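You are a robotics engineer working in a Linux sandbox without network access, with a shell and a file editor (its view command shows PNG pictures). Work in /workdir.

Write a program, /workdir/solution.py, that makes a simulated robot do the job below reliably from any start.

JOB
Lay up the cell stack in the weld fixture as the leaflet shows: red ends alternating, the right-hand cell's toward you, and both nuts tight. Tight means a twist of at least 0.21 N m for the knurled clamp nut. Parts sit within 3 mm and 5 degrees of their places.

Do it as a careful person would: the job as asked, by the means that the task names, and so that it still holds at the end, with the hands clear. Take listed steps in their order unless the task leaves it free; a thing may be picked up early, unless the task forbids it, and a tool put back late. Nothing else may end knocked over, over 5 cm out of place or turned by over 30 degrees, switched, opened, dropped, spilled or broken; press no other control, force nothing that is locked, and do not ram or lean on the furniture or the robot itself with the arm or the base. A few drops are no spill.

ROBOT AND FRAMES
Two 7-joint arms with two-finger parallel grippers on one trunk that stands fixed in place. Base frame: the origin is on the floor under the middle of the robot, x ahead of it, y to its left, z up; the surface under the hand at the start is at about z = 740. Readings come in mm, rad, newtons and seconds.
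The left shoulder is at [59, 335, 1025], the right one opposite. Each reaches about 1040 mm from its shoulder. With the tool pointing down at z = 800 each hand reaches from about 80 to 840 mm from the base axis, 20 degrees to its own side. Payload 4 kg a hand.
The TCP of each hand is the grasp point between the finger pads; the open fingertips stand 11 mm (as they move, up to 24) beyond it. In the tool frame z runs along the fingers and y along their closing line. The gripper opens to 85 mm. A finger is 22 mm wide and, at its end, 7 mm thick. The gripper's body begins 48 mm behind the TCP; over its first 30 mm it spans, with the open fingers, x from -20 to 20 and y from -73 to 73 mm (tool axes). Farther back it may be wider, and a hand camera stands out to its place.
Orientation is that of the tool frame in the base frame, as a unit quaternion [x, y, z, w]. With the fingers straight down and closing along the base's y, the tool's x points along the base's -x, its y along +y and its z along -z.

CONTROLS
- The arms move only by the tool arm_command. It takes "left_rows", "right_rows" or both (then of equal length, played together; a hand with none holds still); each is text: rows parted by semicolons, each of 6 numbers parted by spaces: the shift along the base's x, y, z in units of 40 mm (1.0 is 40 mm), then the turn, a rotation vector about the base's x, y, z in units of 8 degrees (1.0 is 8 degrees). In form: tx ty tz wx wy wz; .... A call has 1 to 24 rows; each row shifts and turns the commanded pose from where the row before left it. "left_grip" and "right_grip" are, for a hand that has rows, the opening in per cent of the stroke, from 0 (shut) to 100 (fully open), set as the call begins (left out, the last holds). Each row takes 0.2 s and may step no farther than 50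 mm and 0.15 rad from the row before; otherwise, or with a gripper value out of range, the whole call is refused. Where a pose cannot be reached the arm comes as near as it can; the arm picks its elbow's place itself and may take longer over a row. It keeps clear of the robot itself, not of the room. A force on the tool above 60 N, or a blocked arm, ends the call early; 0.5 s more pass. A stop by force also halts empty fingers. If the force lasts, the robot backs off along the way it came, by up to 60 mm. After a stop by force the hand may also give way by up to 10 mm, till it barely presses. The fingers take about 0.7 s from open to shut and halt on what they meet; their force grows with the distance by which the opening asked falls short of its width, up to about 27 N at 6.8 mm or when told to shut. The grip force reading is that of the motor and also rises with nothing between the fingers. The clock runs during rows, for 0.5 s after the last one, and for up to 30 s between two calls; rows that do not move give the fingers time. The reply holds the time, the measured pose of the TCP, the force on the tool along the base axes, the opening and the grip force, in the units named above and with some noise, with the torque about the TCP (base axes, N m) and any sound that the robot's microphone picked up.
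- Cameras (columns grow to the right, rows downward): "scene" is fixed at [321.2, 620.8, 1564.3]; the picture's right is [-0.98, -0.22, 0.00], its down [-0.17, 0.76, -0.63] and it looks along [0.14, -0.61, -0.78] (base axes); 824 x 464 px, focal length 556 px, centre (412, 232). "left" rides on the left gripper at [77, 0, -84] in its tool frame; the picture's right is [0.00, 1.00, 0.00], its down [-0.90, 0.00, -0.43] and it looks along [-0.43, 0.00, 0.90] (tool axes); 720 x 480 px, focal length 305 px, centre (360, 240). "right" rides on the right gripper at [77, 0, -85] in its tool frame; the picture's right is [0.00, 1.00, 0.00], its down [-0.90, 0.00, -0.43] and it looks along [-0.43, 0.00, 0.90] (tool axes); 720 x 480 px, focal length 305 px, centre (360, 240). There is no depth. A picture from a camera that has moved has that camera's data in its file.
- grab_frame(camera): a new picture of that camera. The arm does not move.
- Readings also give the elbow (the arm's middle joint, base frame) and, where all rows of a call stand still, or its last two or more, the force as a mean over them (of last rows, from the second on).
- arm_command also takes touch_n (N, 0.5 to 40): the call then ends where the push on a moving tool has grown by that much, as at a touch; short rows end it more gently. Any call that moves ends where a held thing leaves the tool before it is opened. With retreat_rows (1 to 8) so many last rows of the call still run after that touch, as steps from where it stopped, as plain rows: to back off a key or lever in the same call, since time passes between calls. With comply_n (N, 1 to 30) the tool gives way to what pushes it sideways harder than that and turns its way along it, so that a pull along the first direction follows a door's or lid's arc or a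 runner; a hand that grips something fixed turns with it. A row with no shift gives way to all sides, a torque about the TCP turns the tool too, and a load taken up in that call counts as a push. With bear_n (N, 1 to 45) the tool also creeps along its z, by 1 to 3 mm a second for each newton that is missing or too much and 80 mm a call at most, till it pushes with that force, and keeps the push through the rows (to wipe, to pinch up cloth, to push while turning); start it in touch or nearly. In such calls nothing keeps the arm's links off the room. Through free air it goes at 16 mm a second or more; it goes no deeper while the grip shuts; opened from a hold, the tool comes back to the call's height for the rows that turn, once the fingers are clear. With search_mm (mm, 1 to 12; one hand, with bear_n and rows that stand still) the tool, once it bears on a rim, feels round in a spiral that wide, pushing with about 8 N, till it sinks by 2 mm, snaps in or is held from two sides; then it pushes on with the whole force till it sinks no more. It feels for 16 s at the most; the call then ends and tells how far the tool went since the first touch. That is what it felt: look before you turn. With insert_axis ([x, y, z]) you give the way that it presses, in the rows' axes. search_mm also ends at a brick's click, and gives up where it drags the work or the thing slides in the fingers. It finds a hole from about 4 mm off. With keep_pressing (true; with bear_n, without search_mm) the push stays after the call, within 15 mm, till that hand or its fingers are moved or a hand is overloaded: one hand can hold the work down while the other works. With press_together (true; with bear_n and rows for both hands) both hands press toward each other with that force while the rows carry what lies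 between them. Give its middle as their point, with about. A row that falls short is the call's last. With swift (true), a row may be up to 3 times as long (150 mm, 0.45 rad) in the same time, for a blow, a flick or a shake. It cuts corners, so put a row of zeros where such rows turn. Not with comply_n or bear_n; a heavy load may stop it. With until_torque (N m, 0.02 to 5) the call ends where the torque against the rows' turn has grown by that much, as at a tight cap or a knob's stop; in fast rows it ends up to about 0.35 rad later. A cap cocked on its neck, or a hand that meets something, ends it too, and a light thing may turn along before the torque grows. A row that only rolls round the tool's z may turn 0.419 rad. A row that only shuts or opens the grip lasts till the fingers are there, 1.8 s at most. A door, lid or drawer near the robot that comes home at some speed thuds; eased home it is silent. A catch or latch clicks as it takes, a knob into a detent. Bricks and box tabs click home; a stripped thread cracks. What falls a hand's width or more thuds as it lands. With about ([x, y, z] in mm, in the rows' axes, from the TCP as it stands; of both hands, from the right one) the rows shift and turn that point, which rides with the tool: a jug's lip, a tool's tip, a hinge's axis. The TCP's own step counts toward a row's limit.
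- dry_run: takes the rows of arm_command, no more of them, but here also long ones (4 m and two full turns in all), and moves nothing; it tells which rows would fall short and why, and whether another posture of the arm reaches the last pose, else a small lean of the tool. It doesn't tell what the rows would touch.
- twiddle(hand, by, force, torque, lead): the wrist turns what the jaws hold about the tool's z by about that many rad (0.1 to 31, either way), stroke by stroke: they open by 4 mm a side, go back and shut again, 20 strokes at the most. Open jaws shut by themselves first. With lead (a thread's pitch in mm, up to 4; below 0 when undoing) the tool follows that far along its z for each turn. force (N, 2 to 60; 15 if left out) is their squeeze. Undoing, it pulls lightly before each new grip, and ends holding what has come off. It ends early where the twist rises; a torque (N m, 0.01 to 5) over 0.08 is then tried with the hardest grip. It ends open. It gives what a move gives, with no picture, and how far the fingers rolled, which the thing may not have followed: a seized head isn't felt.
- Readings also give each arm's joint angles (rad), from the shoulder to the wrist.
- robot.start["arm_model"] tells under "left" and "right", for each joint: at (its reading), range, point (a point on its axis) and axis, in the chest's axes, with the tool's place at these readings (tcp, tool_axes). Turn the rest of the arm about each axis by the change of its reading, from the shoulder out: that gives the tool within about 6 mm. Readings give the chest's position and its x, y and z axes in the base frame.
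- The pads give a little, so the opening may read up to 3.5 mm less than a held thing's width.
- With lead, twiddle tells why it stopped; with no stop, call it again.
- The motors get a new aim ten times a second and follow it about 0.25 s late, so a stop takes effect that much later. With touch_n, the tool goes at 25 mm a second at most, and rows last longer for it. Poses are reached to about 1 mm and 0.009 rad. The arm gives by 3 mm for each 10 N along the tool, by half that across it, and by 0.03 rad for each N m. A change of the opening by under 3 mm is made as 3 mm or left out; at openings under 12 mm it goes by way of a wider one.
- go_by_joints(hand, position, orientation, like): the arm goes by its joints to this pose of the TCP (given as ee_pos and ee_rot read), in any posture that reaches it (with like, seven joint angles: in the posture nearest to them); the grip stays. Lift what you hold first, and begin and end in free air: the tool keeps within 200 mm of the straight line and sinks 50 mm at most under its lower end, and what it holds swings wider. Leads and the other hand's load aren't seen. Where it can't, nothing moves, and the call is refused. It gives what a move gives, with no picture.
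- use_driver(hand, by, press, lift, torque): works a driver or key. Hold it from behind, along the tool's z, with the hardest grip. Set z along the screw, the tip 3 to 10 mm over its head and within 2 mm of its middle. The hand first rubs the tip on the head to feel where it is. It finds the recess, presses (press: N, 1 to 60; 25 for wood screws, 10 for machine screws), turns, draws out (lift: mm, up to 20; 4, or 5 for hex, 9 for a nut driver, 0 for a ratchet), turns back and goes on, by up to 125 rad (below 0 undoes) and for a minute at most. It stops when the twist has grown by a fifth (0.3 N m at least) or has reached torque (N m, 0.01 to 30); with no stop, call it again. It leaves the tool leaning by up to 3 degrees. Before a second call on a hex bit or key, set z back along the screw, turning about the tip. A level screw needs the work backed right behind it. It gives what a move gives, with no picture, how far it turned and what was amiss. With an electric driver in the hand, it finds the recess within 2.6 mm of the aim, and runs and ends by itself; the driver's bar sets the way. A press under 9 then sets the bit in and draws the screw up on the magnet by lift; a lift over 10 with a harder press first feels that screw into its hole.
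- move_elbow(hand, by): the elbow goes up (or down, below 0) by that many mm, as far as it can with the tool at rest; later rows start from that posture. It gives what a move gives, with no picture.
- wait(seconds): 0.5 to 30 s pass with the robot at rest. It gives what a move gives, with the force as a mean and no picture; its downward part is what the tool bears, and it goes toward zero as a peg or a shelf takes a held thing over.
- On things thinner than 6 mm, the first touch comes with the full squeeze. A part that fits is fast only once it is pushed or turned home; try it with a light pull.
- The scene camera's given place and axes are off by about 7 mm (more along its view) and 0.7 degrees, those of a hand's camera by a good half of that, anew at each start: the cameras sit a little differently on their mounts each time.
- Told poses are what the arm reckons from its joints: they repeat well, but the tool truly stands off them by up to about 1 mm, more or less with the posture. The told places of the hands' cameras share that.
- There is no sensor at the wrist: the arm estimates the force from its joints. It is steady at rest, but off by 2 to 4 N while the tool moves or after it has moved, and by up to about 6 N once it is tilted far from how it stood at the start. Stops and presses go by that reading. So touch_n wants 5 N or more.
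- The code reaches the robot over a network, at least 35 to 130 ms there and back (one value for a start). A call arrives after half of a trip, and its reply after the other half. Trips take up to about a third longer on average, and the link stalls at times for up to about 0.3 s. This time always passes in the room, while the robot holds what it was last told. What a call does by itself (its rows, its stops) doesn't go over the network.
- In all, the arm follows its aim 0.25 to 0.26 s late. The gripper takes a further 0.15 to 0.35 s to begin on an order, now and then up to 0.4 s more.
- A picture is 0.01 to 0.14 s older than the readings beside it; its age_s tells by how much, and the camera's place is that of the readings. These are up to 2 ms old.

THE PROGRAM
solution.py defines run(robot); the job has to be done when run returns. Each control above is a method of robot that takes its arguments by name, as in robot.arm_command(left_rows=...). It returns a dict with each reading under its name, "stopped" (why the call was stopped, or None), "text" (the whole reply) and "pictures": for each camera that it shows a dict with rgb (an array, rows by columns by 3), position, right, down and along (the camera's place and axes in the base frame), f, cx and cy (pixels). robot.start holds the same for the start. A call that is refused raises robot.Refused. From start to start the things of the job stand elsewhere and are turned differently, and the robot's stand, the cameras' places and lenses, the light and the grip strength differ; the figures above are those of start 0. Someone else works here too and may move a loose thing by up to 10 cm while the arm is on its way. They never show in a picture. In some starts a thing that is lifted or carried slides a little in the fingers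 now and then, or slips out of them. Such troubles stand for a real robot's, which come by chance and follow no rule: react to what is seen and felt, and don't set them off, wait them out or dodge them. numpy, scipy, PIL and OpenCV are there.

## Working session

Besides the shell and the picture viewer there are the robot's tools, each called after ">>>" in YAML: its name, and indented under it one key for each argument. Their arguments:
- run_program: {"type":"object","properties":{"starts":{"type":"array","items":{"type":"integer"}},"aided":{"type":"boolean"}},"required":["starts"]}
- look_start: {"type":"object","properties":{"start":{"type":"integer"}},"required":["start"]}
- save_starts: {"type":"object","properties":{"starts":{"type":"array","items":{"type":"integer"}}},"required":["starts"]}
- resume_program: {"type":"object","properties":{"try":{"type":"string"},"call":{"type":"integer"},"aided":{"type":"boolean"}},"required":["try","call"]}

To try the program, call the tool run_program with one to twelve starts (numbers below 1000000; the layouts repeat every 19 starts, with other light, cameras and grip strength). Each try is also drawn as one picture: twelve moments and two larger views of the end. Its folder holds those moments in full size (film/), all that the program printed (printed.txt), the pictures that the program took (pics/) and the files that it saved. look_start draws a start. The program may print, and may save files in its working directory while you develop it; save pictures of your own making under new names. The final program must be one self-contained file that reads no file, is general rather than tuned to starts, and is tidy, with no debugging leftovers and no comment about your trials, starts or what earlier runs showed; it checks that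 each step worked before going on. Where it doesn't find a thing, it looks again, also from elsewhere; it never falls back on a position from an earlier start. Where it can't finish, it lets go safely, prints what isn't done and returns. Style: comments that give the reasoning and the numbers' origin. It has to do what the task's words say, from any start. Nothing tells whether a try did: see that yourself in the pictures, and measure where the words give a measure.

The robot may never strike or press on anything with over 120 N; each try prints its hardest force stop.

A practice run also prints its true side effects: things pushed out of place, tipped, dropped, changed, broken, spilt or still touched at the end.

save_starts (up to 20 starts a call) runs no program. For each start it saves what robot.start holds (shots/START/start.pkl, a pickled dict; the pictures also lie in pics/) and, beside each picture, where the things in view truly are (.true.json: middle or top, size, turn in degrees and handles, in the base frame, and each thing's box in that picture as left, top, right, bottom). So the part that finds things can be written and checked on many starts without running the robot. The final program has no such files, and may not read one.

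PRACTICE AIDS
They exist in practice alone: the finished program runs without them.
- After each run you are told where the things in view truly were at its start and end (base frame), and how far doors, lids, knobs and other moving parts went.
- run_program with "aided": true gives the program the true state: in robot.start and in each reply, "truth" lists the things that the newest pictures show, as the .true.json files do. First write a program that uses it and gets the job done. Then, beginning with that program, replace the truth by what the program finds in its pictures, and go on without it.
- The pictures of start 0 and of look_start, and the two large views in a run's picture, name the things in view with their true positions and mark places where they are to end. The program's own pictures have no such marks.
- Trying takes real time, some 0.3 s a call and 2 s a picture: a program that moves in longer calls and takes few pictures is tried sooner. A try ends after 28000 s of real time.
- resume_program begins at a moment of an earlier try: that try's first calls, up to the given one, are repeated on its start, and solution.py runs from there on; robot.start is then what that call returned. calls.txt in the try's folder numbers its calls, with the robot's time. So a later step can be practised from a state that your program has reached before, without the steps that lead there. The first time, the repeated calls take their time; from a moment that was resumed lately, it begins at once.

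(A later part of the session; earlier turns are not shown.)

```bash
cd /workdir/dev; cat p70_plan.py
```

```text
# ---------------------------------------------------------------- the leaflet's steps

class Place:
    """Where a thing belongs. entry: how far it slides down its guides; thread: how far it is
    screwed down after that."""

    def __init__(self, name, kind, at, entry, yaw=0, thread=0.0):
        self.name, self.kind, self.pose, self.entry, self.thread = name, kind, pose(at, yaw), entry, thread
        self.move = None        # the move that has filled it

    def seats(self, T):
        """All the poses in which the thing sits right, with the fixture at T."""
        return [T @ self.pose @ pose(yaw=turn) for turn in range(0, 360, self.kind.period or 90)]


CARRIER_Z, TERMINAL_Z, NUT_Z = FLOOR + 91, FLOOR + 94.8, FLOOR + 99.5


def make_steps():
    """The leaflet's steps 2 to 6. The robot stands on the fixture's -x side, so the right-hand
    cell is the one at -y, and its red end is toward the robot at a turn of 180 degrees."""
    sides = (('left', 1), ('right', -1))
    sheets = [Place('middle separator', SEPARATOR, (0, 0, FLOOR), COMB_TOP - FLOOR)]
    sheets += [Place(side + ' separator', SEPARATOR, (0, a * PITCH, FLOOR), COMB_TOP - FLOOR) for side, a in sides]
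    sheets += [Place(side + ' plate', PLATE, (0, a * PLATE_Y, FLOOR), COMB_TOP - FLOOR) for side, a in sides]
    # The cells that have to be turned round go first, while the separators can still give way.
    cells = [Place('cell %d from the right' % (n + 1), CELL, (0, (n - 1.5) * PITCH, FLOOR), PLATE.height, 180 * (1 - n % 2))
             for n in (2, 0, 1, 3)]
    carrier = [Place('carrier', CARRIER, (0, 0, CARRIER_Z), STUD_TOP - CARRIER_Z)]
    nuts = [Place(side + ' nut', NUT, (0, a * STUD_Y, NUT_Z), 3, thread=STUD_TOP - 3 - NUT_Z) for side, a in sides]
    bars = [Place('far %s bridge' % side, BRIDGE, (TERMINAL_X, a * PITCH, TERMINAL_Z), 5) for side, a in sides]
    bars += [Place('near bridge', BRIDGE, (-TERMINAL_X, 0, TERMINAL_Z), 5),
             Place('black lug', BLACK_LUG, (-TERMINAL_X, 1.5 * PITCH, TERMINAL_Z), 5),
             Place('red lug', RED_LUG, (-TERMINAL_X, -1.5 * PITCH, TERMINAL_Z), 5)]
    return sheets, cells, carrier, nuts, bars


# ---------------------------------------------------------------- ways to hold a thing

PICK_PLAY, PUT_PLAY = 14.0, 8.0


def opening(width, play):
    """Openings under 12 mm are reached by way of a wider one, so none is used."""
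    return min(max(14.0, width + play), OPEN)


class Grasp:
    """A way to hold a thing. side is a pose on its surface, with z pointing out of it: the fingers
    close along its y and reach `depth` mm past it. lean tips the wrist toward the camera's side.
    use: 'place' if the thing can go into its place so, 'lift' if it can only be taken elsewhere
    or handed over, 'raise' if it can only be tipped upright."""

    def __init__(self, kind, side, width, depth, lean, cost, use, sink=0.0):
        self.kind, self.side, self.width, self.depth, self.lean = kind, side, width, depth, lean
        self.cost, self.use = cost, use
        self.sink = sink            # how much deeper the fingers feel for what is behind a thin edge
        self.frame = side @ pose((0, 0, -depth / 2))
        # The fingers are 22 mm wide, so with a lean it is their corner that reaches the depth.
        sine, cosine = abs(math.sin(math.radians(lean))), math.cos(math.radians(lean))
        beyond = max(0, depth / 2 - 11 * sine) / max(cosine, 1e-6)
        aside = math.copysign(max(0, 11 - depth / max(2 * sine, 1e-6)), lean)
        self.pose = self.frame @ pose(pitch=-lean) @ DOWN @ pose((-aside, 0, beyond - fingertip(width)))
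        self.out = self.pose[:3, :3].T @ side[:3, 2]        # away from the thing, in the tool frame
        self.way = [pose(self.out * (depth + 8)), np.eye(4)]

    def hooked(self, sign):
        """The same for a thing that only just fits between the fingers: tilted by 10 degrees, one
        finger comes down beside it and pushes it along, while the other is lowered behind it."""
        tip = np.array([0, sign * OPEN / 2, fingertip(OPEN)])
        tilted = pose(tip, roll=10 * sign) @ pose(-tip)
        grasp = copy.copy(self)
        grasp.way = [shifted(tilted, self.out * (self.depth + 8) + 4 * sign * Y), shifted(tilted, 4 * sign * Y),
                     shifted(tilted, -sign * Y), pose(-4 * sign * Y)]
        return grasp


def top_grasps(kind, sides, depths, best_lean, x=0.0, leans=range(-48, 49, 6)):
    """From above. sides: the turn of the fingers, and the thing's width there. A bridge's block
    is held well enough across its corners to be taken out of a tight spot."""
    return [Grasp(kind, pose((x, 0, kind.height), yaw), width, depth, lean,
                  abs(lean - best_lean) / 12 + (lean / 25) ** 4 + depths.index(depth) + abs(x) / 20 + 3 * askew,
                  'lift' if askew or abs(x) > 35 else 'place')
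            for yaw, width in sides for askew in [kind is BRIDGE and yaw % 90 > 0] for depth in depths for lean in leans]


def rim_grasps(kind, width, depth):
    """By its faces, anywhere round the rim of a sheet or a cell."""
    half, leans = kind.boxes[0][1][0], range(-45, 46, 15)
    grasps = [grasp for x in (-60, -32, 32, 60) for grasp in top_grasps(kind, ((0, width), (180, width)), (depth,), 0, x, leans)]
    sides = [(pose((x, 0, 0), roll=180), x) for x in (-60, -32, 0, 32, 60)]
    sides += [(pose((a * half, 0, kind.height / 2 + z), pitch=90 * a), half) for a in (-1, 1) for z in (-24, 0, 24)]
    return grasps + [Grasp(kind, side @ pose(yaw=yaw), width, depth, lean, abs(x) / 20 + (lean / 40) ** 2, 'lift')
                     for side, x in sides for yaw in (0, 180) for lean in leans]


def edge_grasps(kind, width, thickness):
    """Across a sheet that lies on its face, with the fingertips 1.5 mm short of what it lies on,
    or, where it lies hollow, past it."""
    grasps = []
    for a, x, yaw, lean in itertools.product((-1, 1), range(-48, 49, 16), (0, 180), range(-30, 31, 10)):
        side = pose((x, a * thickness / 2, kind.height / 2), roll=-90 * a) @ pose(yaw=yaw)
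        cost = 2 + abs(x) / 25
        grasps.append(Grasp(kind, side, width, thickness - 1.5, lean, cost + abs(lean) / 4, 'lift', 6 * (thickness < 5)))
        grasps += [Grasp(kind, side, width, thickness + abs(lean) / 3, lean, cost + abs(lean) / 20, 'lift')] * (lean != 0)
        # Where one edge is propped up, the tool stays more upright, so as not to dig in at the other.
        for roll in (-24, -14, 14, 24) * (abs(lean) < 25):
            sine, cosine = math.sin(math.radians(abs(roll))), math.cos(math.radians(roll))
            high = width * sine + thickness * cosine
            grasps.append(Grasp(kind, side @ pose(-thickness / 2 * Z, roll=roll) @ pose(high / 2 * Z),
                                width * cosine + thickness * sine, high - 1.5, lean, cost + 2 + abs(lean) / 10, 'lift', 3))
    return [one for grasp in grasps for one in ([grasp] if grasp.width < OPEN - 4 else map(grasp.hooked, (-1, 1)))]


def terminal_grasps():
    """A lying cell is too wide for the hand, but a terminal stands out by 3 mm, which is enough to
    raise it by. The more the tool leans, the more of the pads' side edges bears on it."""
    return [Grasp(CELL, pose((a * TERMINAL_X, 0, 94.2), yaw) @ pose((math.copysign(7, lean), 0, 0)), 20, 2.2, lean,
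                  (90 - abs(lean)) / 15, 'raise', 2.5)
            for a in (-1, 1) for yaw in (90, 270) for lean in (-88, -75, -60, -45, 45, 60, 75, 88)]


ROUND = range(0, 360, 30)
GRASPS = {SEPARATOR: top_grasps(SEPARATOR, ((0, 3), (180, 3)), (22,), 18),
          PLATE: top_grasps(PLATE, ((0, 8), (180, 8)), (19.5, 11.5), 18),
          CELL: top_grasps(CELL, ((0, 26), (180, 26)), (14,), 12),
          CARRIER: top_grasps(CARRIER, ((90, 22), (270, 22)), (14,), 0),
          NUT: top_grasps(NUT, [(yaw, 30) for yaw in ROUND], (11.5,), 0),
          BRIDGE: top_grasps(BRIDGE, [(yaw, norm(np.abs(pose(yaw=yaw)[:2, 1]) @ (24, 16))) for yaw in ROUND], (12.5,), 0),
          RED_LUG: top_grasps(RED_LUG, [(yaw, 15.5) for yaw in ROUND], (14.7,), 0),
          BLACK_LUG: top_grasps(BLACK_LUG, [(yaw, 15.5) for yaw in ROUND], (14.7,), 0)}
# Further ones for things that have fallen.
RESCUES = {SEPARATOR: rim_grasps(SEPARATOR, 3, 18) + edge_grasps(SEPARATOR, 80, 3),
           PLATE: rim_grasps(PLATE, 8, 18) + edge_grasps(PLATE, 84, 8),
           CELL: rim_grasps(CELL, 26, 26) + terminal_grasps(),
           BRIDGE: [Grasp(BRIDGE, pose(yaw=yaw, roll=180), 52, 12, lean, 0, 'lift') for yaw in (0, 180) for lean in range(-48, 49, 12)]}


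def strain(hand, T, kind):
    """A cost for coming near the end of the arm's reach or of its last joint's range."""
    slack = hand.slack(T, kind.mass)
    turn = hand.turn_left(T) if slack >= 0 else -90
    if turn < -10:
        return math.inf
    return max(0, 2 - slack / 20) + max(0, 2 - turn / 8) + abs(hand.numbers(T)[5]) / 600


def clearance(poses, widths, obstacles):
    """The least room that the gripper has at these poses and openings; none if it is in the bench."""
    boxes = solids([(make_gripper(width), T) for T in poses for width in widths])
    return gap(boxes, obstacles, 10.0) if bounds(boxes)[0][:, 2].min() > BENCH_Z - 1 else 0


def crowding(room):
    return math.inf if room < 1.0 else max(0, 8 - room) / 3


def pick_pose(hand, grasp, T):
    """A far thing may be taken a little askew; the fingers square it up as they shut."""
    return hand.in_reach(T @ grasp.pose, carry(T, grasp.frame[:3, 3]), grasp.kind.mass, 8)


def pick_costs(hands, bench, thing, obstacles):
    """What it costs to take up a thing, for each hand and grasp that can."""
    kind, T, costs = thing.kind, thing.pose, {}
    for hand, grasp in itertools.product(hands, GRASPS[kind] + RESCUES.get(kind, []) * thing.fallen):
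        tool = T @ grasp.pose
        if tool[2, 2] > 0.1 or hand.slack(tool, kind.mass) < -45:
            continue
        tool = pick_pose(hand, grasp, T)
        cost = grasp.cost + strain(hand, tool, kind) + norm(turn_of(inv(tool) @ T @ grasp.pose))
        cost += 5 * bench.snags_at(tool)
        widths = grasp.width, opening(grasp.width, PICK_PLAY)
        room = clearance([tool], widths, obstacles) if cost < math.inf else 0
        if thing.fallen and room >= 1:
            way = [tool @ step for step in grasp.way]
            above = [shifted(way[0], z * Z) for z in range(0, 140, 20)]
            room = min(room, clearance(way + above, widths[1:], obstacles), 4 * clearance(above, widths[1:], solids([(kind, T)])))
            cost += 4 * (1 + tool[2, 2]) ** 2
        if room >= 1:
            costs[hand, grasp] = cost + crowding(room)
    return costs


def put_costs(holds, T, entry, obstacles, short=0.0):
    """The same for setting a thing down at T, or letting it go so many mm short of that."""
    costs = {}
    for hand, grasp in holds:
        tool = T @ grasp.pose
        cost = strain(hand, shifted(tool, (entry + 15) * Z), grasp.kind) if tool[2, 2] < -0.4 else math.inf
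        if cost < math.inf:
            cost += crowding(clearance([shifted(tool, short * Z)], (grasp.width, opening(grasp.width, PUT_PLAY)), obstacles))
        if cost < math.inf:
            costs[hand, grasp] = cost
    return costs


def place_costs(holds, place, fixture, obstacles):
    """For each hand and grasp: (the cost of filling a place, the thing's pose there)."""
    # A nut is spun down about the tool's axis, and the wrist needs room to turn.
    holds = [(hand, grasp) for hand, grasp in holds if grasp.use == 'place' and not (place.kind is NUT and grasp.lean)]
    ways = {}
    for T in place.seats(shifted(fixture, place.thread * Z)):
        for (hand, grasp), cost in put_costs(holds, T, place.entry, obstacles, 20 * (place.kind is CELL)).items():
            if place.kind is NUT:
                cost += (170 - hand.turn_left(T @ grasp.pose)) / 40
            ways.setdefault((hand, grasp), []).append((cost, T))
    return ways


# ---------------------------------------------------------------- ways to move a thing

class Move:
    """A hand takes a thing from its origin to a goal: its place, a free spot, or, with relay,
    the other hand, which then takes it to its place."""

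    def __init__(self, cost, hand, grasp, thing, goal, place=None, relay=False):
        self.cost, self.hand, self.grasp, self.thing = cost, hand, grasp, thing
        self.goal, self.place, self.relay, self.rescue = goal, place, relay, thing.fallen
        self.origin = thing.pose        # where it is put down if the move can't be finished


AWKWARD = 7.0       # an easy move costs 0 to 3


class Planner:
    """The moves that there are for one thing, as the bench stands."""

    def __init__(self, hands, bench, thing):
        self.hands, self.bench, self.thing, self.kind = hands, bench, thing, thing.kind
        self.fixture = bench.of(FIXTURE)[0].pose
        self.obstacles = solids(bench.others(thing))
        self.picks = pick_costs(hands, bench, thing, self.obstacles) if thing.loose else {}
        self.lifts = {hold: cost for hold, cost in self.picks.items() if hold[1].use != 'raise'}

    def is_free(self, place):
        """Whether no other thing has fallen into a place or across the way to it."""
        way = solids([(self.kind, shifted(place.seats(self.fixture)[0], z * Z)) for z in (0, place.entry)])
        return all(gap(way, solids([(thing.kind, thing.pose)])) > 0
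                   for thing in self.bench.things if thing.fallen and thing is not self.thing)

    def direct(self, place):
        """To its place in one go, with no more turning on the way than is needed."""
        return [Move(self.picks[hand, grasp] + cost + abs(turn) / 150, hand, grasp, self.thing, T, place)
                for (hand, grasp), ways in place_costs(self.picks, place, self.fixture, self.obstacles).items() if self.is_free(place)
                for cost, T in ways for turn in [hand.numbers(T @ grasp.pose)[5] - hand.numbers(self.thing.pose @ grasp.pose)[5]]]

    def indirect(self, place):
        return self.staging(place) + (self.rolling() + self.raising() + self.relays(place) if self.thing.fallen else [])

    def free_spots(self, rest):
        """Poses on bare mat with room round them, those nearest to the fixture's front first."""
        low, high = bounds(solids([(self.kind, rest)]))
        low, high = low.min(0) - 12, high.max(0) + 12
        foot = np.array(list(itertools.product(np.arange(low[0], high[0] + 4, 5), np.arange(low[1], high[1] + 4, 5), [0])))
        places = carry(self.fixture, list(itertools.product(range(-300, 61, 20), range(-400, 501, 20), [0])))
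        places = places[np.argsort(np.linalg.norm(places - carry(self.fixture, (-190, 0, 0)), axis=1))]
        yaws = range(0, 360 if tilt_of(self.thing.pose) > 8 else self.kind.period or 90, 90)
        bare = np.array([self.bench.is_bare(places[:, None] + carry(pose(yaw=yaw), foot)).all(1) for yaw in yaws])
        for i, j in zip(*np.nonzero(bare.T)):
            T = pose(places[i], yaws[j]) @ rest
            if gap(solids([(self.kind, T)]), self.obstacles) > 20:
                yield T

    def staging(self, place):
        """Upright onto a free spot, from which it can go to its place. Sheets don't stand by themselves."""
        finals = place_costs(list(itertools.product(self.hands, GRASPS[self.kind])), place, self.fixture, self.obstacles)
        moves, spots = [], 0
        for T in itertools.islice(self.free_spots(np.eye(4)), 200 * bool(self.lifts and finals and self.kind not in SHEETS)):
            puts = put_costs(self.lifts, T, 0, self.obstacles)
            again = pick_costs(self.hands, self.bench, Thing(self.kind, T), self.obstacles) if puts else {}
            rest = min((again[hold] + cost for hold in again for cost, _ in finals.get(hold, ())), default=None)
            if rest is not None:
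                moves += [Move(self.picks[hold] + cost + rest, *hold, self.thing, T) for hold, cost in puts.items()]
                spots += 1
                if spots == 12:
                    break
        return moves

    def rolling(self):
        """A bridge that lies on its back is first laid on its side."""
        rests = [pose((0, 0, 12), pitch=a * 90) for a in (-1, 1)] * (self.kind is BRIDGE and tilt_of(self.thing.pose) > 110)
        return [Move(self.picks[hold] + cost, *hold, self.thing, T) for rest in rests
                for T in itertools.islice(self.free_spots(rest), 12) for hold, cost in put_costs(self.lifts, T, 0, self.obstacles).items()]

    def raising(self):
        """A lying cell is tipped up about the lower edge of its foot."""
        moves = []
        for (hand, grasp), cost in self.picks.items():
            arc = rising(self.thing.pose) if grasp.use == 'raise' else ()
            if arc and gap(solids([(CELL, T) for T in arc[3:]]), self.obstacles) > -2:
                tools = [T @ grasp.pose for T in arc] + [arc[-1] @ grasp.pose @ pose((0, 0, -40))]
                cost += max(strain(hand, T, CELL) for T in tools) + crowding(clearance(tools, (34,), self.obstacles))
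                if cost < math.inf:
                    moves.append(Move(cost + 3, hand, grasp, self.thing, arc[-1]))
        return moves

    def takings(self, taker, place):
        """The second halves of a hand-over: the best few moves with each of the three grips along the top."""
        grasps = [grasp for grasp in GRASPS[self.kind] + RESCUES[self.kind] if grasp.lean in (-30, -15, 0, 12, 15, 24, 30)]
        moves = [Move(cost + grasp.cost, taker, grasp, self.thing, T, place) for (_, grasp), ways
                 in place_costs([(taker, grasp) for grasp in grasps], place, self.fixture, self.obstacles).items()
                 for cost, T in [min(ways, key=lambda way: way[0])]]
        return sorted(moves, key=lambda move: move.cost)

    def meetings(self, giver, hold, width, takings):
        """(cost, the thing's pose, taking) for handing it over above the fixture. Both tools lean
        alike, each with its wrist on its own side."""
        found, grip = [], solids([(make_gripper(w), hold @ pose((0, 0, -z))) for w, z in ((width, 0), (OPEN, 0), (OPEN, 40))])
        for taking in takings:
            grasp = taking.grasp
            room = gap(solids([(make_gripper(grasp.width + 20), grasp.pose @ pose((0, 0, -z))) for z in (0, 30)]), grip, 15)
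            a, b = hold[:3, 2], grasp.pose[:3, 2]
            if room < 4 or a @ b > 0.7:
                continue
            left, up = unit(b - a) * giver.sign, -unit(a + b + 1e-3 * np.cross(a, X))
            up = unit(up - left * (up @ left))
            level = np.eye(4)
            level[:3, :3] = np.cross(left, up), left, up
            for yaw, pitch in itertools.product((0, -25, 25), (0, -20, -40)):
                T = pose((self.fixture[0, 3] - 30, 0, CLEAR_Z + 90), yaw, pitch) @ level @ pose(-self.kind.height / 2 * Z)
                cost = strain(giver, T @ hold, self.kind) + strain(taking.hand, T @ grasp.pose, self.kind)
                if cost < math.inf:
                    found.append((cost + taking.cost + (15 - room) / 5 + (abs(yaw) + abs(pitch + 20)) / 40, T, taking))
        return sorted(found, key=lambda one: one[0])

    def relays(self, place):
        """To the other hand, which can take it as it has to be held for its place."""
        moves = []
        for giver, taker in (self.hands, self.hands[::-1]) if self.kind in (*SHEETS, CELL) and self.is_free(place) else ():
            grasps = sorted((grasp for hand, grasp in self.lifts if hand is giver), key=lambda grasp: self.picks[giver, grasp])
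            takings = self.takings(taker, place) if grasps else []
            for grasp in grasps[:12]:
                moves += [Move(self.picks[giver, grasp] + cost + 2, giver, grasp, self.thing, T, place, relay=True)
                          for cost, T, _ in self.meetings(giver, grasp.pose, grasp.width, takings)[:1]]
        return moves

    def refuge(self, hand, grasp, otherwise):
        """Where it can be put down from a grasp: in a free slot of its rack, or on the mat any way up."""
        slots = [thing.pose @ pose((0, y, RACK_FLOOR), yaw) for thing in self.bench.things if thing.kind in RACKS
                 for y, _, kind in thing.kind.slots if kind is self.kind for yaw in (0, 180)]
        rests = [pose(roll=roll) for roll in (0, 90, -90)[self.kind in SHEETS:]]
        rests = [shifted(T, -bounds(solids([(self.kind, T)]))[0][:, 2].min() * Z) for T in rests]
        for T in itertools.chain(slots, *[itertools.islice(self.free_spots(rest), 24) for rest in rests]):
            if gap(solids([(self.kind, T)]), self.obstacles) > -1 and put_costs([(hand, grasp)], T, 30, self.obstacles):
                return T
        return otherwise

    def pushers(self, frame, far):
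        """(cost, hand, opening, first and last tool pose) for pushing it so far along a frame's x.
        The fingers' narrow sides push, as low as they can; for a wide thing they are apart."""
        bulk = solids([(self.kind, self.thing.pose)])
        low, high = bounds(moved(bulk, inv(frame)))
        width, behind = 45 * (high[:, 1].max() - low[:, 1].min() > 70), low[:, 0].min() - 18
        for hand, turn, lean in itertools.product(self.hands, (0, 180), (0, 20, -20)):
            for z, back in itertools.product(np.arange(max(BENCH_Z + 2 + abs(lean) / 5 - frame[2, 3], -26), 1, 6), (0, 20)):
                tools = [frame @ pose((x, 0, z), turn, lean) @ DOWN @ pose(-fingertip(width) * Z)
                         for x in np.linspace(behind - back, behind + far + 7, 3 + far // 20)]
                above = [shifted(tools[0], up * Z) for up in range(0, 140, 20)]
                cost = abs(lean) / 20 + 5 * self.bench.snags_at(tools[0]) + max(strain(hand, tools[n], NUT) for n in (0, -1))
                if cost < math.inf and min(clearance(above, (width,), bulk), clearance(tools + above, (width,), self.obstacles)) > 2:
                    yield cost, hand, width, tools[0], tools[-1]
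                    break

    def pushes(self):
        """Pushes toward the open mat, best first. What lies high up is pushed only till it juts out."""
        middle, bulk = self.thing.middle, solids([(self.kind, self.thing.pose)])
        foot, touch = bounds(bulk)[0][:, 2].min(), min(gap(bulk, self.obstacles), 0) - 2.5
        rest = shifted(self.thing.pose, -np.r_[middle[:2], foot])
        spots = np.array([carry(T, (0, 0, self.kind.height / 2)) for T in self.free_spots(rest)]).reshape(-1, 3)
        found = []
        for yaw in [*range(0, 360, 45), *yaw_of(self.thing.pose) + np.arange(0, 360, 90)]:
            frame, blocked = pose(middle, yaw), False
            for far in range(40, 41 if foot > BENCH_Z + 30 else 201, 40):
                blocked = min(gap(moved(bulk, pose(frame[:3, 0] * (far - n) + 1.5 * Z)), self.obstacles) for n in (0, 25)) < touch
                if blocked and far > 40:
                    break
                left = np.linalg.norm((spots - carry(frame, (far, 0, 0)))[:, :2], axis=1).min(initial=400)
                found += [(cost + left / 30 + far * (1 + 3 * max(frame[0, 0], 0)) / 200 + 6 * blocked, *push)
                          for cost, *push in self.pushers(frame, far)]
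                if blocked:
                    break
        return sorted(found, key=lambda one: one[0])

    def way_out(self, grasp):
        """A first step, straight up or toward the hand, after which the thing can rise freely."""
        T = self.thing.pose
        steps = [40 * unit(Z + share * (T @ grasp.side)[:3, 2]) for share in (0, 0.5, 2)]
        return max(steps, key=lambda step: min(-1, gap(solids([(self.kind, shifted(T, by)) for by in (
            step / 4, step / 2, step, step + 30 * Z, step + 60 * Z)]), self.obstacles)))


def rising(T):
    """The poses of a lying cell as it is tipped upright, or none if its foot's edge isn't level."""
    edge = min(carry(T, [(0, y, 0) for y in (-13, 13)]), key=lambda point: point[2])
    if abs(T[2, 0]) > 0.1 or not 30 < tilt_of(T) < 100:
        return []
    turn = unit(np.cross(T[:3, 2], Z)) * tilt_of(T)
    return [nudge([*edge, *turn * share]) @ shifted(T, -edge) for share in np.linspace(0, 1, 16)]


def hemmed_in(hands, bench, fixture, places):
    """The low things that will be much harder to get at once the stack stands beside them."""
    stack = [(place.kind, place.seats(fixture)[0]) for place in places if place.kind in (PLATE, CELL, CARRIER)]
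    for thing in [thing for kind in (NUT, *BUSBARS) for thing in bench.loose(kind)]:
        now = bench.others(thing)
        later = stack + [(kind, T) for kind, T in now if kind not in (*SHEETS, CELL, CARRIER)]
        costs = [min(pick_costs(hands, bench, thing, solids(some)).values(), default=99) for some in (now, later)]
        log("  hemmed?", thing.kind.name, costs) if costs[1] > 4 else 0  # dbg
        if costs[1] > costs[0] + 2.5:
            yield thing
```

```bash
cd /workdir/dev; cat p50_hand.py; cat x_drop.py; cat lg.sh; ls ../runs | tail -12
```

```text
# ---------------------------------------------------------------- the arms

class Trouble(Exception):
    """A step did not work out as it should."""


DOWN = pose(pitch=180)
UPPER_ARM, FOREARM, WRIST = 421.0, 314.0, 309.5     # shoulder, elbow, wrist, TCP (from arm_model)
ARM = UPPER_ARM + FOREARM - 15                      # the elbow is never quite straight
OPEN = 85.0
CLEAR_Z = BENCH_Z + 150     # 20 mm over the studs and the finished stack


def stance(numbers):
    """A tool pose from its place, its lean (a level rotation vector) and its turn, in degrees."""
    return nudge([*numbers[:5], 0]) @ pose(yaw=numbers[5]) @ DOWN


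class Hand:
    """One arm. Its aim is kept in the frame of its own camera's pictures, so that what is seen
    can be commanded directly, whatever the told poses are off by."""

    def __init__(self, robot, side):
        self.robot, self.side = robot, side
        self.sign = 1 if side == 'left' else -1
        self.shoulder = np.array([59, 335 * self.sign, 1025.0])
        # The last joint's range lies nearly all on one side of the start's turn, mirrored.
        self.mid_yaw = 140.0 * self.sign
        self.errors = np.zeros(12)          # see View.correct
        self.told_error = np.zeros(3)
        self.far_x = math.inf               # it crosses the bench no farther out than this
        self.load = self.hold = None        # the thing it holds, and the tool's pose in that thing's frame
        self.held_width = 0.0
        self.note(robot.start)
        self.aim = self.tool

    def note(self, reply):
        self.reply = reply
        self.width = reply[self.side + '_width']
        self.force = np.array(reply[self.side + '_wrist_force'], float)

    @property
    def tool(self):
        """The measured pose of the TCP."""
        T = pose(self.reply[self.side + '_ee_pos'] + self.told_error)
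        T[:3, :3] = Rotation.from_quat(self.reply[self.side + '_ee_rot']).as_matrix()
        return T

    def numbers(self, T):
        """The inverse of stance, with the turn counted within the last joint's range."""
        axis = np.cross(-Z, T[:3, 2])
        lean = axis / max(norm(axis), 1e-9) * math.degrees(math.atan2(norm(axis), -T[2, 2]))
        yaw = yaw_of(nudge([0, 0, 0, *-lean]) @ T)
        return np.array([*T[:3, 3], *lean[:2], self.mid_yaw + wrap(yaw - self.mid_yaw)])

    def slack(self, T, mass=0.0):
        """By how many mm a tool pose is within the arm's length and, with a load of so many kg,
        within its strength: the shoulder stalls at a moment of about 3500 kg mm, toward which the
        arm's own 4.2 kg count at the wrist (three quarters) and at the TCP."""
        tool = T[:3, 3] - self.shoulder
        wrist = tool - WRIST * T[:3, 2]
        moment = 3.13 * norm(wrist[:2]) + (1.04 + mass) * norm(tool[:2])
        return min(ARM - norm(wrist), (3400 - moment) / 4.2)

    def turn_left(self, T):
        """About how many degrees the last joint is from the nearer end of its range, with the
        elbow straight up. Its turn is that of the forearm as seen along the tool."""
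        wrist = T[:3, 3] - WRIST * T[:3, 2] - self.shoulder
        way, far = unit(wrist), norm(wrist)
        along = (UPPER_ARM ** 2 - FOREARM ** 2 + far ** 2) / (2 * far)
        elbow = along * way + math.sqrt(max(UPPER_ARM ** 2 - along ** 2, 0)) * unit(Z - way * way[2])
        x, y, _ = (wrist - elbow) @ T[:3, :3]
        return 167.5 - abs(wrap(self.sign * math.degrees(math.atan2(-y, -x)) - 167.5))

    def in_reach(self, T, about, mass=0.0, most=60):
        """The pose leant about a point, wrist toward the shoulder, till the arm is long enough."""
        axis = unit(np.cross(T[:3, 2], about - self.shoulder))
        for lean in range(most + 1):
            leant = nudge([*about, *axis * lean]) @ shifted(T, -about)
            if self.slack(leant, mass) >= 0:
                break
        return leant

    def aloft(self, T):
        """The pose over T at which the fingers and their load clear all that is on the bench."""
        bulk = solids([(make_gripper(round(self.width)), np.eye(4))] + ([(self.load.kind, inv(self.hold))] if self.load else []))
        for _ in range(3):
            T = shifted(T, max(0, CLEAR_Z - bounds(moved(bulk, T))[0][:, 2].min()) * Z)
            T = self.in_reach(T, T[:3, 3], self.load.kind.mass if self.load else 0)
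        return T

    def path(self, goals, pace):
        """Poses, one for each row, from the aim through the goals. A leg starts and ends
        gently; a row is at most pace mm long, and turns by a fifth as many degrees."""
        poses = [self.aim]
        for goal in goals:
            a, b = self.numbers(poses[-1]), self.numbers(goal)
            length = max(norm(b[:3] - a[:3]), 5 * norm(b[3:] - a[3:])) / pace
            count = math.ceil(length) + (2 if length > 1.3 else 1)
            steps = np.minimum(np.minimum(np.arange(count), np.arange(count)[::-1]) + 1, 2)
            poses += [stance(a + (b - a) * share) for share in np.cumsum(steps) / steps.sum()]
        return poses

    @staticmethod
    def rows(poses):
        return ';'.join(' '.join('%.6f' % n for n in (*(b[:3, 3] - a[:3, 3]) / 40, *turn_of(b @ inv(a)) / 8))
                        for a, b in zip(poses, poses[1:]))

    def command(self, poses, width=None, **options):
        """Plays the poses as rows. Tells whether they ran to their end."""
        if width is not None:
            options[self.side + '_grip'] = float(np.clip(100 * width / OPEN, 0, 100))
        for i in range(0, len(poses) - 1, 24):
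            part = poses[i:i + 25]
            self.note(self.robot.arm_command(**{self.side + '_rows': self.rows(part)}, **options))
            self.aim = part[-1]
            if self.reply['stopped']:
                self.aim = self.tool
            if self.load and self.lost_load():
                raise Trouble('the %s slipped out of the fingers' % self.load.kind.name)
            if self.reply['stopped']:
                return False
        return True

    def lost_load(self):
        return self.width < self.held_width - 2

    def follow(self, poses, width=None):
        """Goes through free air, and checks that it got there."""
        if not self.command(poses, width):
            raise Trouble('the %s arm was stopped: %s' % (self.side, self.reply['stopped']))
        miss = inv(self.aim) @ self.tool
        if norm(miss[:3, 3]) > 8 or norm(turn_of(miss)) > 3:
            self.aim = self.tool
            raise Trouble('the %s arm fell short of its aim' % self.side)

    def move(self, goal, pace=30.0, width=None):
        self.follow(self.path([goal], pace), width)

    def travel(self, goal, width=None):
        """Goes up, across and down to a pose; the fingers change their opening up there."""
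        up, over = self.aloft(self.aim), self.aloft(goal)
        if norm(up - self.aim) > 1:
            self.move(up)
        way = [shifted(T, (self.far_x - T[0, 3]) * X) for T in (up, over) if T[0, 3] > self.far_x]
        if norm(over[:2, 3] - up[:2, 3]) < 120:
            way = []
        self.follow([self.aim] + [self.aloft(T) for T in self.path([*way, over], 33.0)[1:]], width)
        if norm(over - goal) > 1:
            self.move(goal)

    def feel(self, goal, force=7.0, pace=4.0):
        """Goes slowly toward a pose, and tells whether it touched something on the way."""
        return not self.command(self.path([goal], pace), touch_n=force)

    def grip(self, width):
        self.command([self.aim] * 2, width)

    def unwind(self):
        """Rolls the last joint back to the middle of its range, where its turn can't be mistaken."""
        turn = self.sign * math.degrees(self.reply[self.side + '_joint angles'][6])
        self.follow([pose(self.aim[:3, 3], yaw) @ shifted(self.aim, -self.aim[:3, 3])
                     for yaw in np.linspace(0, turn, int(abs(turn) / 7) + 2)])

    def allows(self, goals):
        """Asks the robot whether its joints can follow a way through these poses."""
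        poses = self.path(goals, 400.0)
        return 'fall short' not in self.robot.dry_run(**{self.side + '_rows': self.rows(poses[:25])})['text']

    def picture(self):
        view = View(self.robot.grab_frame(camera=self.side)['pictures'][self.side], self.width, self.errors)
        self.told_error = self.told_error + view.tool[:3, 3] - self.tool[:3, 3]
        self.aim = view.tool
        if self.load:
            self.load.pose = view.tool @ inv(self.hold)
        return view

    def overlooking(self, target, height, yaw, lean=0.0):
        """A pose from which the camera, so many mm above a point, has it in the open part of its
        picture, between the fingers and the near edge."""
        T = pose(yaw=yaw) @ pose(pitch=-lean) @ DOWN
        sight = T[:3, :3] @ MOUNT[:3, :3] @ (0, -0.2, 1)
        T = shifted(T, target + sight * height / sight[2] - T[:3, :3] @ MOUNT[:3, 3])
        return self.aloft(self.in_reach(T, target))
# dev only: lets things fall on purpose, to practise the recovery
DROP = dict(kinds={'separator': 1, 'pressure plate': 1, 'cell': 1}, steps=2, seed=0, left=None, rng=None)
_follow, _lift, _jinit = Hand.follow, Job.lift, Job.__init__
def _jinit2(job, robot):
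    _jinit(job, robot); job.steps = job.steps[:DROP['steps']]
    DROP['rng'] = np.random.default_rng(int(abs(robot.start['right_ee_pos'][0] * 1000 + robot.start['left_ee_pos'][1] * 10)) + DROP['seed'])
Job.__init__ = _jinit2
def _lift2(job, move):
    DROP['left'] = None
    if not move.rescue and DROP['kinds'].get(move.thing.kind.name, 0) > 0 and not getattr(move.thing, 'again', 0):
        DROP['kinds'][move.thing.kind.name] -= 1; DROP['left'] = int(DROP['rng'].integers(3, 24))
    _lift(job, move)
Job.lift = _lift2
def _follow2(hand, poses, width=None):
    n = DROP['left']
    if hand.load and n is not None:
        if n < len(poses) - 1 or len(poses) > 11:
            n = min(n, len(poses) - 2); DROP['left'] = None; log('INJECT drop', hand.load.kind.name, n, len(poses))
            if n: hand.command(poses[:n + 1])
            hand.command(poses[n:n + 4], hand.width + 12); hand.grip(0)
            log('INJECT did not fall'); return
        DROP['left'] -= len(poses) - 1
    _follow(hand, poses, width)
Hand.follow = _follow2
MOST_TROUBLES = 12
#!/bin/bash
# lg.sh run [from to] : the log without the routine lines
awk -v a=${2:-0} -v b=${3:-99999} '{n=substr($1,2)+0} n>=a && n<=b' /workdir/runs/$1/log.txt | grep -v "  held \|  anchor\|  in hand\|TRUTH g\|  new \| inspect\|calibrated\|] spot\| rack \|  hover\|  seated\|hemmed" | cut -c1-${W:-230}
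022_start0
022_start14
022_start15
022_start16
022_start17
022_start9
023_start0
023_start14
023_start15
023_start16
023_start17
023_start9
```

```bash
cd /workdir/dev; W=200 ./lg.sh 023_start14 | head -90
```

```text
[38 98s] middle separator   right cost 0.3 place side [ 0  0 80  0  0  0] w 3 depth 22.0 lean 18 (592.68 -284.51 744.30 | -1.81 -0.03 -0.01) -> (547.70 -63.78 754.00 | 0.00 0.00 -0.06)
[46 109s]   gripped 2.9 23.3 [-1.   0.9  0. ] (-0.79 -0.63 -0.55 | -0.25 0.01 0.05)
[48 111s] INJECT drop separator 1 7
[51 114s] TROUBLE the separator slipped out of the fingers
[61 143s] middle separator   right cost 0.9 place side [  0   0  80   0   0 180] w 3 depth 22.0 lean 18 (592.44 -326.48 744.01 | 0.40 -0.01 -0.18) -> (547.70 -63.78 754.00 | 0.00 0.00 -0.06)
[70 163s]   gripped 2.9 23.1 [0.7 0.1 2.4] (0.34 -0.05 -0.71 | -0.12 0.11 0.08)
[85 179s]   fed False short 0 (0.30 -0.15 -1.87 | -0.13 0.10 -0.03) [-0.5 -0.2  4.1]
[93 188s] left separator   right cost 1.8 place side [  0   0  80   0   0 180] w 3 depth 22.0 lean 18 (588.65 -284.39 744.04 | 1.78 -0.18 -0.04) -> (547.73 -33.45 754.00 | 0.00 0.00 -0.06)
[101 200s]   gripped 2.9 23.1 [1.1 0.5 2.2] (0.13 0.59 -0.23 | 0.37 0.14 0.05)
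[116 216s]   fed False short 0 (-0.03 -0.37 -1.01 | -0.12 0.03 -0.05) [0.8 0.6 4.1]
[124 223s] right separator   right cost 1.6 place side [  0   0  80   0   0 180] w 3 depth 22.0 lean 18 (592.64 -365.20 744.46 | -2.00 -0.25 -0.21) -> (547.67 -94.11 754.00 | 0.00 0.00 -0.06)
[132 234s]   gripped 2.9 22.9 [-0.4 -1.1  0.5] (-0.36 -0.22 -0.38 | 0.19 0.29 0.12)
[134 236s]    !! arm_command stopped in row 5 (right hand): the held thing left the tool; the commanded pose is now the measured one []
[134 236s] TROUBLE the separator slipped out of the fingers
[144 253s] right separator   right cost 1.6 place side [  0   0  80   0   0 180] w 3 depth 22.0 lean 18 (591.86 -365.42 744.23 | -2.24 -0.18 0.14) -> (547.67 -94.11 754.00 | 0.00 0.00 -0.06)
[153 271s]   gripped 2.9 23.0 [-0.5  0.   2.2] (-0.22 -0.36 -0.43 | -0.12 -0.17 -0.25)
[166 286s]   fed False short 0 (-0.04 -0.49 -1.31 | -0.15 -0.04 -0.03) [ 0.8 -0.2  6.8]
[174 294s] left plate   right cost 3.0 place side [ 0  0 84  0  0  0] w 8 depth 11.5 lean 18 (593.01 -244.70 744.76 | -0.53 -0.02 -0.02) -> (547.76 -0.38 754.00 | 0.00 0.00 -0.06)
[183 310s]   gripped 8.1 27.7 [-1.  -0.4  0.6] (-0.41 -0.21 -0.57 | 0.02 -0.09 0.19)
[185 312s]    !! arm_command stopped in row 5 (right hand): the held thing left the tool; the commanded pose is now the measured one []
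[185 312s] TROUBLE the pressure plate slipped out of the fingers
[196 335s] left plate   right cost 3.0 place side [ 0  0 84  0  0  0] w 8 depth 11.5 lean 18 (596.57 -244.56 743.81 | -0.12 0.01 -0.18) -> (547.76 -0.38 754.00 | 0.00 0.00 -0.06)
[204 347s]   gripped 8.1 27.6 [-2.2 -0.1 -0.4] (-0.20 -0.64 -0.37 | -0.06 0.01 -0.04)
[215 361s]   fed False short 0 (0.21 0.07 -1.67 | -0.21 -0.01 0.13) [-2.3  0.5  0. ]
[223 369s] right plate   right cost 3.6 place side [  0   0  84   0   0 180] w 8 depth 11.5 lean 18 (592.28 -405.04 743.81 | -0.08 0.36 -0.08) -> (547.64 -127.18 754.00 | 0.00 0.00 -0.06)
[232 385s]   gripped 8.1 27.6 [-0.9  0.9  3.6] (-0.18 -0.00 -0.51 | -0.11 -0.05 0.28)
[243 399s]   fed False short 0 (0.43 -0.13 -0.68 | -0.13 0.09 0.00) [0.6 0.1 1.1]
[274 444s] cell 3 from the right   left cost 1.5 place side [  0   0  91   0   0 180] w 26 depth 14.0 lean 12 (394.38 268.52 738.83 | 0.26 -0.00 -0.72) -> (547.72 -48.62 754.00 | 0.00 0.00 179.94)
[282 456s]   gripped 26.4 27.5 [-0.9  0.8 -0.2] (-0.30 0.15 -0.09 | -0.09 0.03 0.32)
[285 460s] INJECT drop cell 10 31
[287 464s]    !! arm_command None ['heard: thud']
[288 465s] TROUBLE the cell slipped out of the fingers
[297 484s]   FORGET bridge busbar (419.67 120.52 738.60 | -0.19 0.07 124.95) 0.43882366629270075 0.25656431700027926
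[297 484s]   FORGET black pole lug (424.77 216.62 739.67 | 0.06 0.06 -113.40) 0.10074887062526548 0.25532416164393484
[297 484s]   sighting cell [459.97 124.18 740.  ] 0.21 (379.59 126.09 777.72 | -106.96 -0.00 -86.11) TRUTH (array([-3.92, -1.17,  2.13]), 73, -176.0)
[306 535s]   sighting cell [423.01 129.04 740.  ] 0.26 (379.81 126.38 777.37 | 107.13 0.02 93.72) TRUTH (array([-4.11, -1.32,  2.62]), 73, -176.0)
[339 644s]   sighting cell [454. 108. 740.] 0.3 (466.87 131.91 751.13 | 73.30 0.12 -86.38) TRUTH (array([-0.47, -1.  ,  1.22]), 73, -176.0)
[340 644s]   not allowed left [352.7  179.71 788.05   1.9  -28.23   3.59] [476.09 187.6  855.5   -2.77  44.91   3.53]
[341 644s] STAGE cell RESCUE  left cost 7.9 raise side [55 -7 94  0  0 90] w 20 depth 2.2 lean -45 (466.87 131.91 751.13 | 73.30 0.12 -86.38) -> (476.11 132.50 738.68 | -0.00 0.00 -86.47)
[346 680s]   way False (0.07 0.36 0.17 | 0.12 -0.24 0.17) [-0.4 -0.7 -0.6]
[348 683s]   gripped 20.8 28.0 [ 0.6 -0.2 -1. ] (-2.61 -0.22 1.24 | 0.20 -0.26 0.03)
[355 695s] cell 3 from the right   right cost 1.6 place side [ 0  0 91  0  0  0] w 26 depth 14.0 lean 12 (582.97 120.09 745.12 | 0.41 -0.13 0.06) -> (547.72 -48.62 754.00 | 0.00 0.00 179.94)
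[363 707s]   gripped 26.4 27.8 [0.3 1.  0.5] (-0.14 -0.04 0.18 | 0.00 -0.04 0.20)
[379 729s]   fed False short 4 (0.75 0.55 3.24 | 0.25 -0.18 0.06) [ 0.6  0.2 -5.5]
[388 742s] cell 1 from the right   left cost 0.8 place side [  0   0  91   0   0 180] w 26 depth 14.0 lean 12 (475.98 132.41 738.57 | 0.00 0.00 -86.61) -> (547.66 -109.28 754.00 | 0.00 0.00 179.94)
[391 746s] cell 1 from the right   left cost 0.8 place side [  0   0  91   0   0 180] w 26 depth 14.0 lean 12 (480.03 133.87 738.43 | -0.02 -0.14 -85.26) -> (547.66 -109.28 754.00 | 0.00 0.00 179.94)
[399 755s]   gripped 26.4 27.4 [-1.7  0.3  1.1] (-0.50 -0.52 0.28 | 0.16 0.29 0.11)
[410 772s]   fed False short 6 (0.04 -0.13 6.81 | -0.20 -0.21 0.01) [-0.8 -0.4 -5.4]
[418 779s] cell 2 from the right   left cost 0.6 place side [ 0  0 91  0  0  0] w 26 depth 14.0 lean 12 (582.75 177.83 745.04 | 0.26 -0.05 0.02) -> (547.69 -78.95 754.00 | 0.00 0.00 -0.06)
[426 791s]   gripped 26.4 27.8 [-0.3  0.2  0.8] (0.12 0.16 0.67 | -0.02 -0.06 -0.07)
[437 806s]   fed False short 16 (0.29 -0.26 15.14 | 0.10 0.01 0.07) [-1.4  0.1 -6.1]
[445 814s] cell 4 from the right   left cost 0.6 place side [ 0  0 91  0  0  0] w 26 depth 14.0 lean 12 (582.52 235.54 745.35 | -0.00 0.02 0.08) -> (547.75 -18.29 754.00 | 0.00 0.00 -0.06)
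[453 827s]   gripped 26.4 27.7 [ 0.4 -1.4  0.6] (-1.18 0.25 0.20 | 0.19 -0.09 0.51)
[464 842s]   fed False short 15 (0.37 0.20 15.85 | -0.10 0.03 -0.04) [-1.4 -0.9 -7.4]
[490 884s] real time 1150 cpu 252
```

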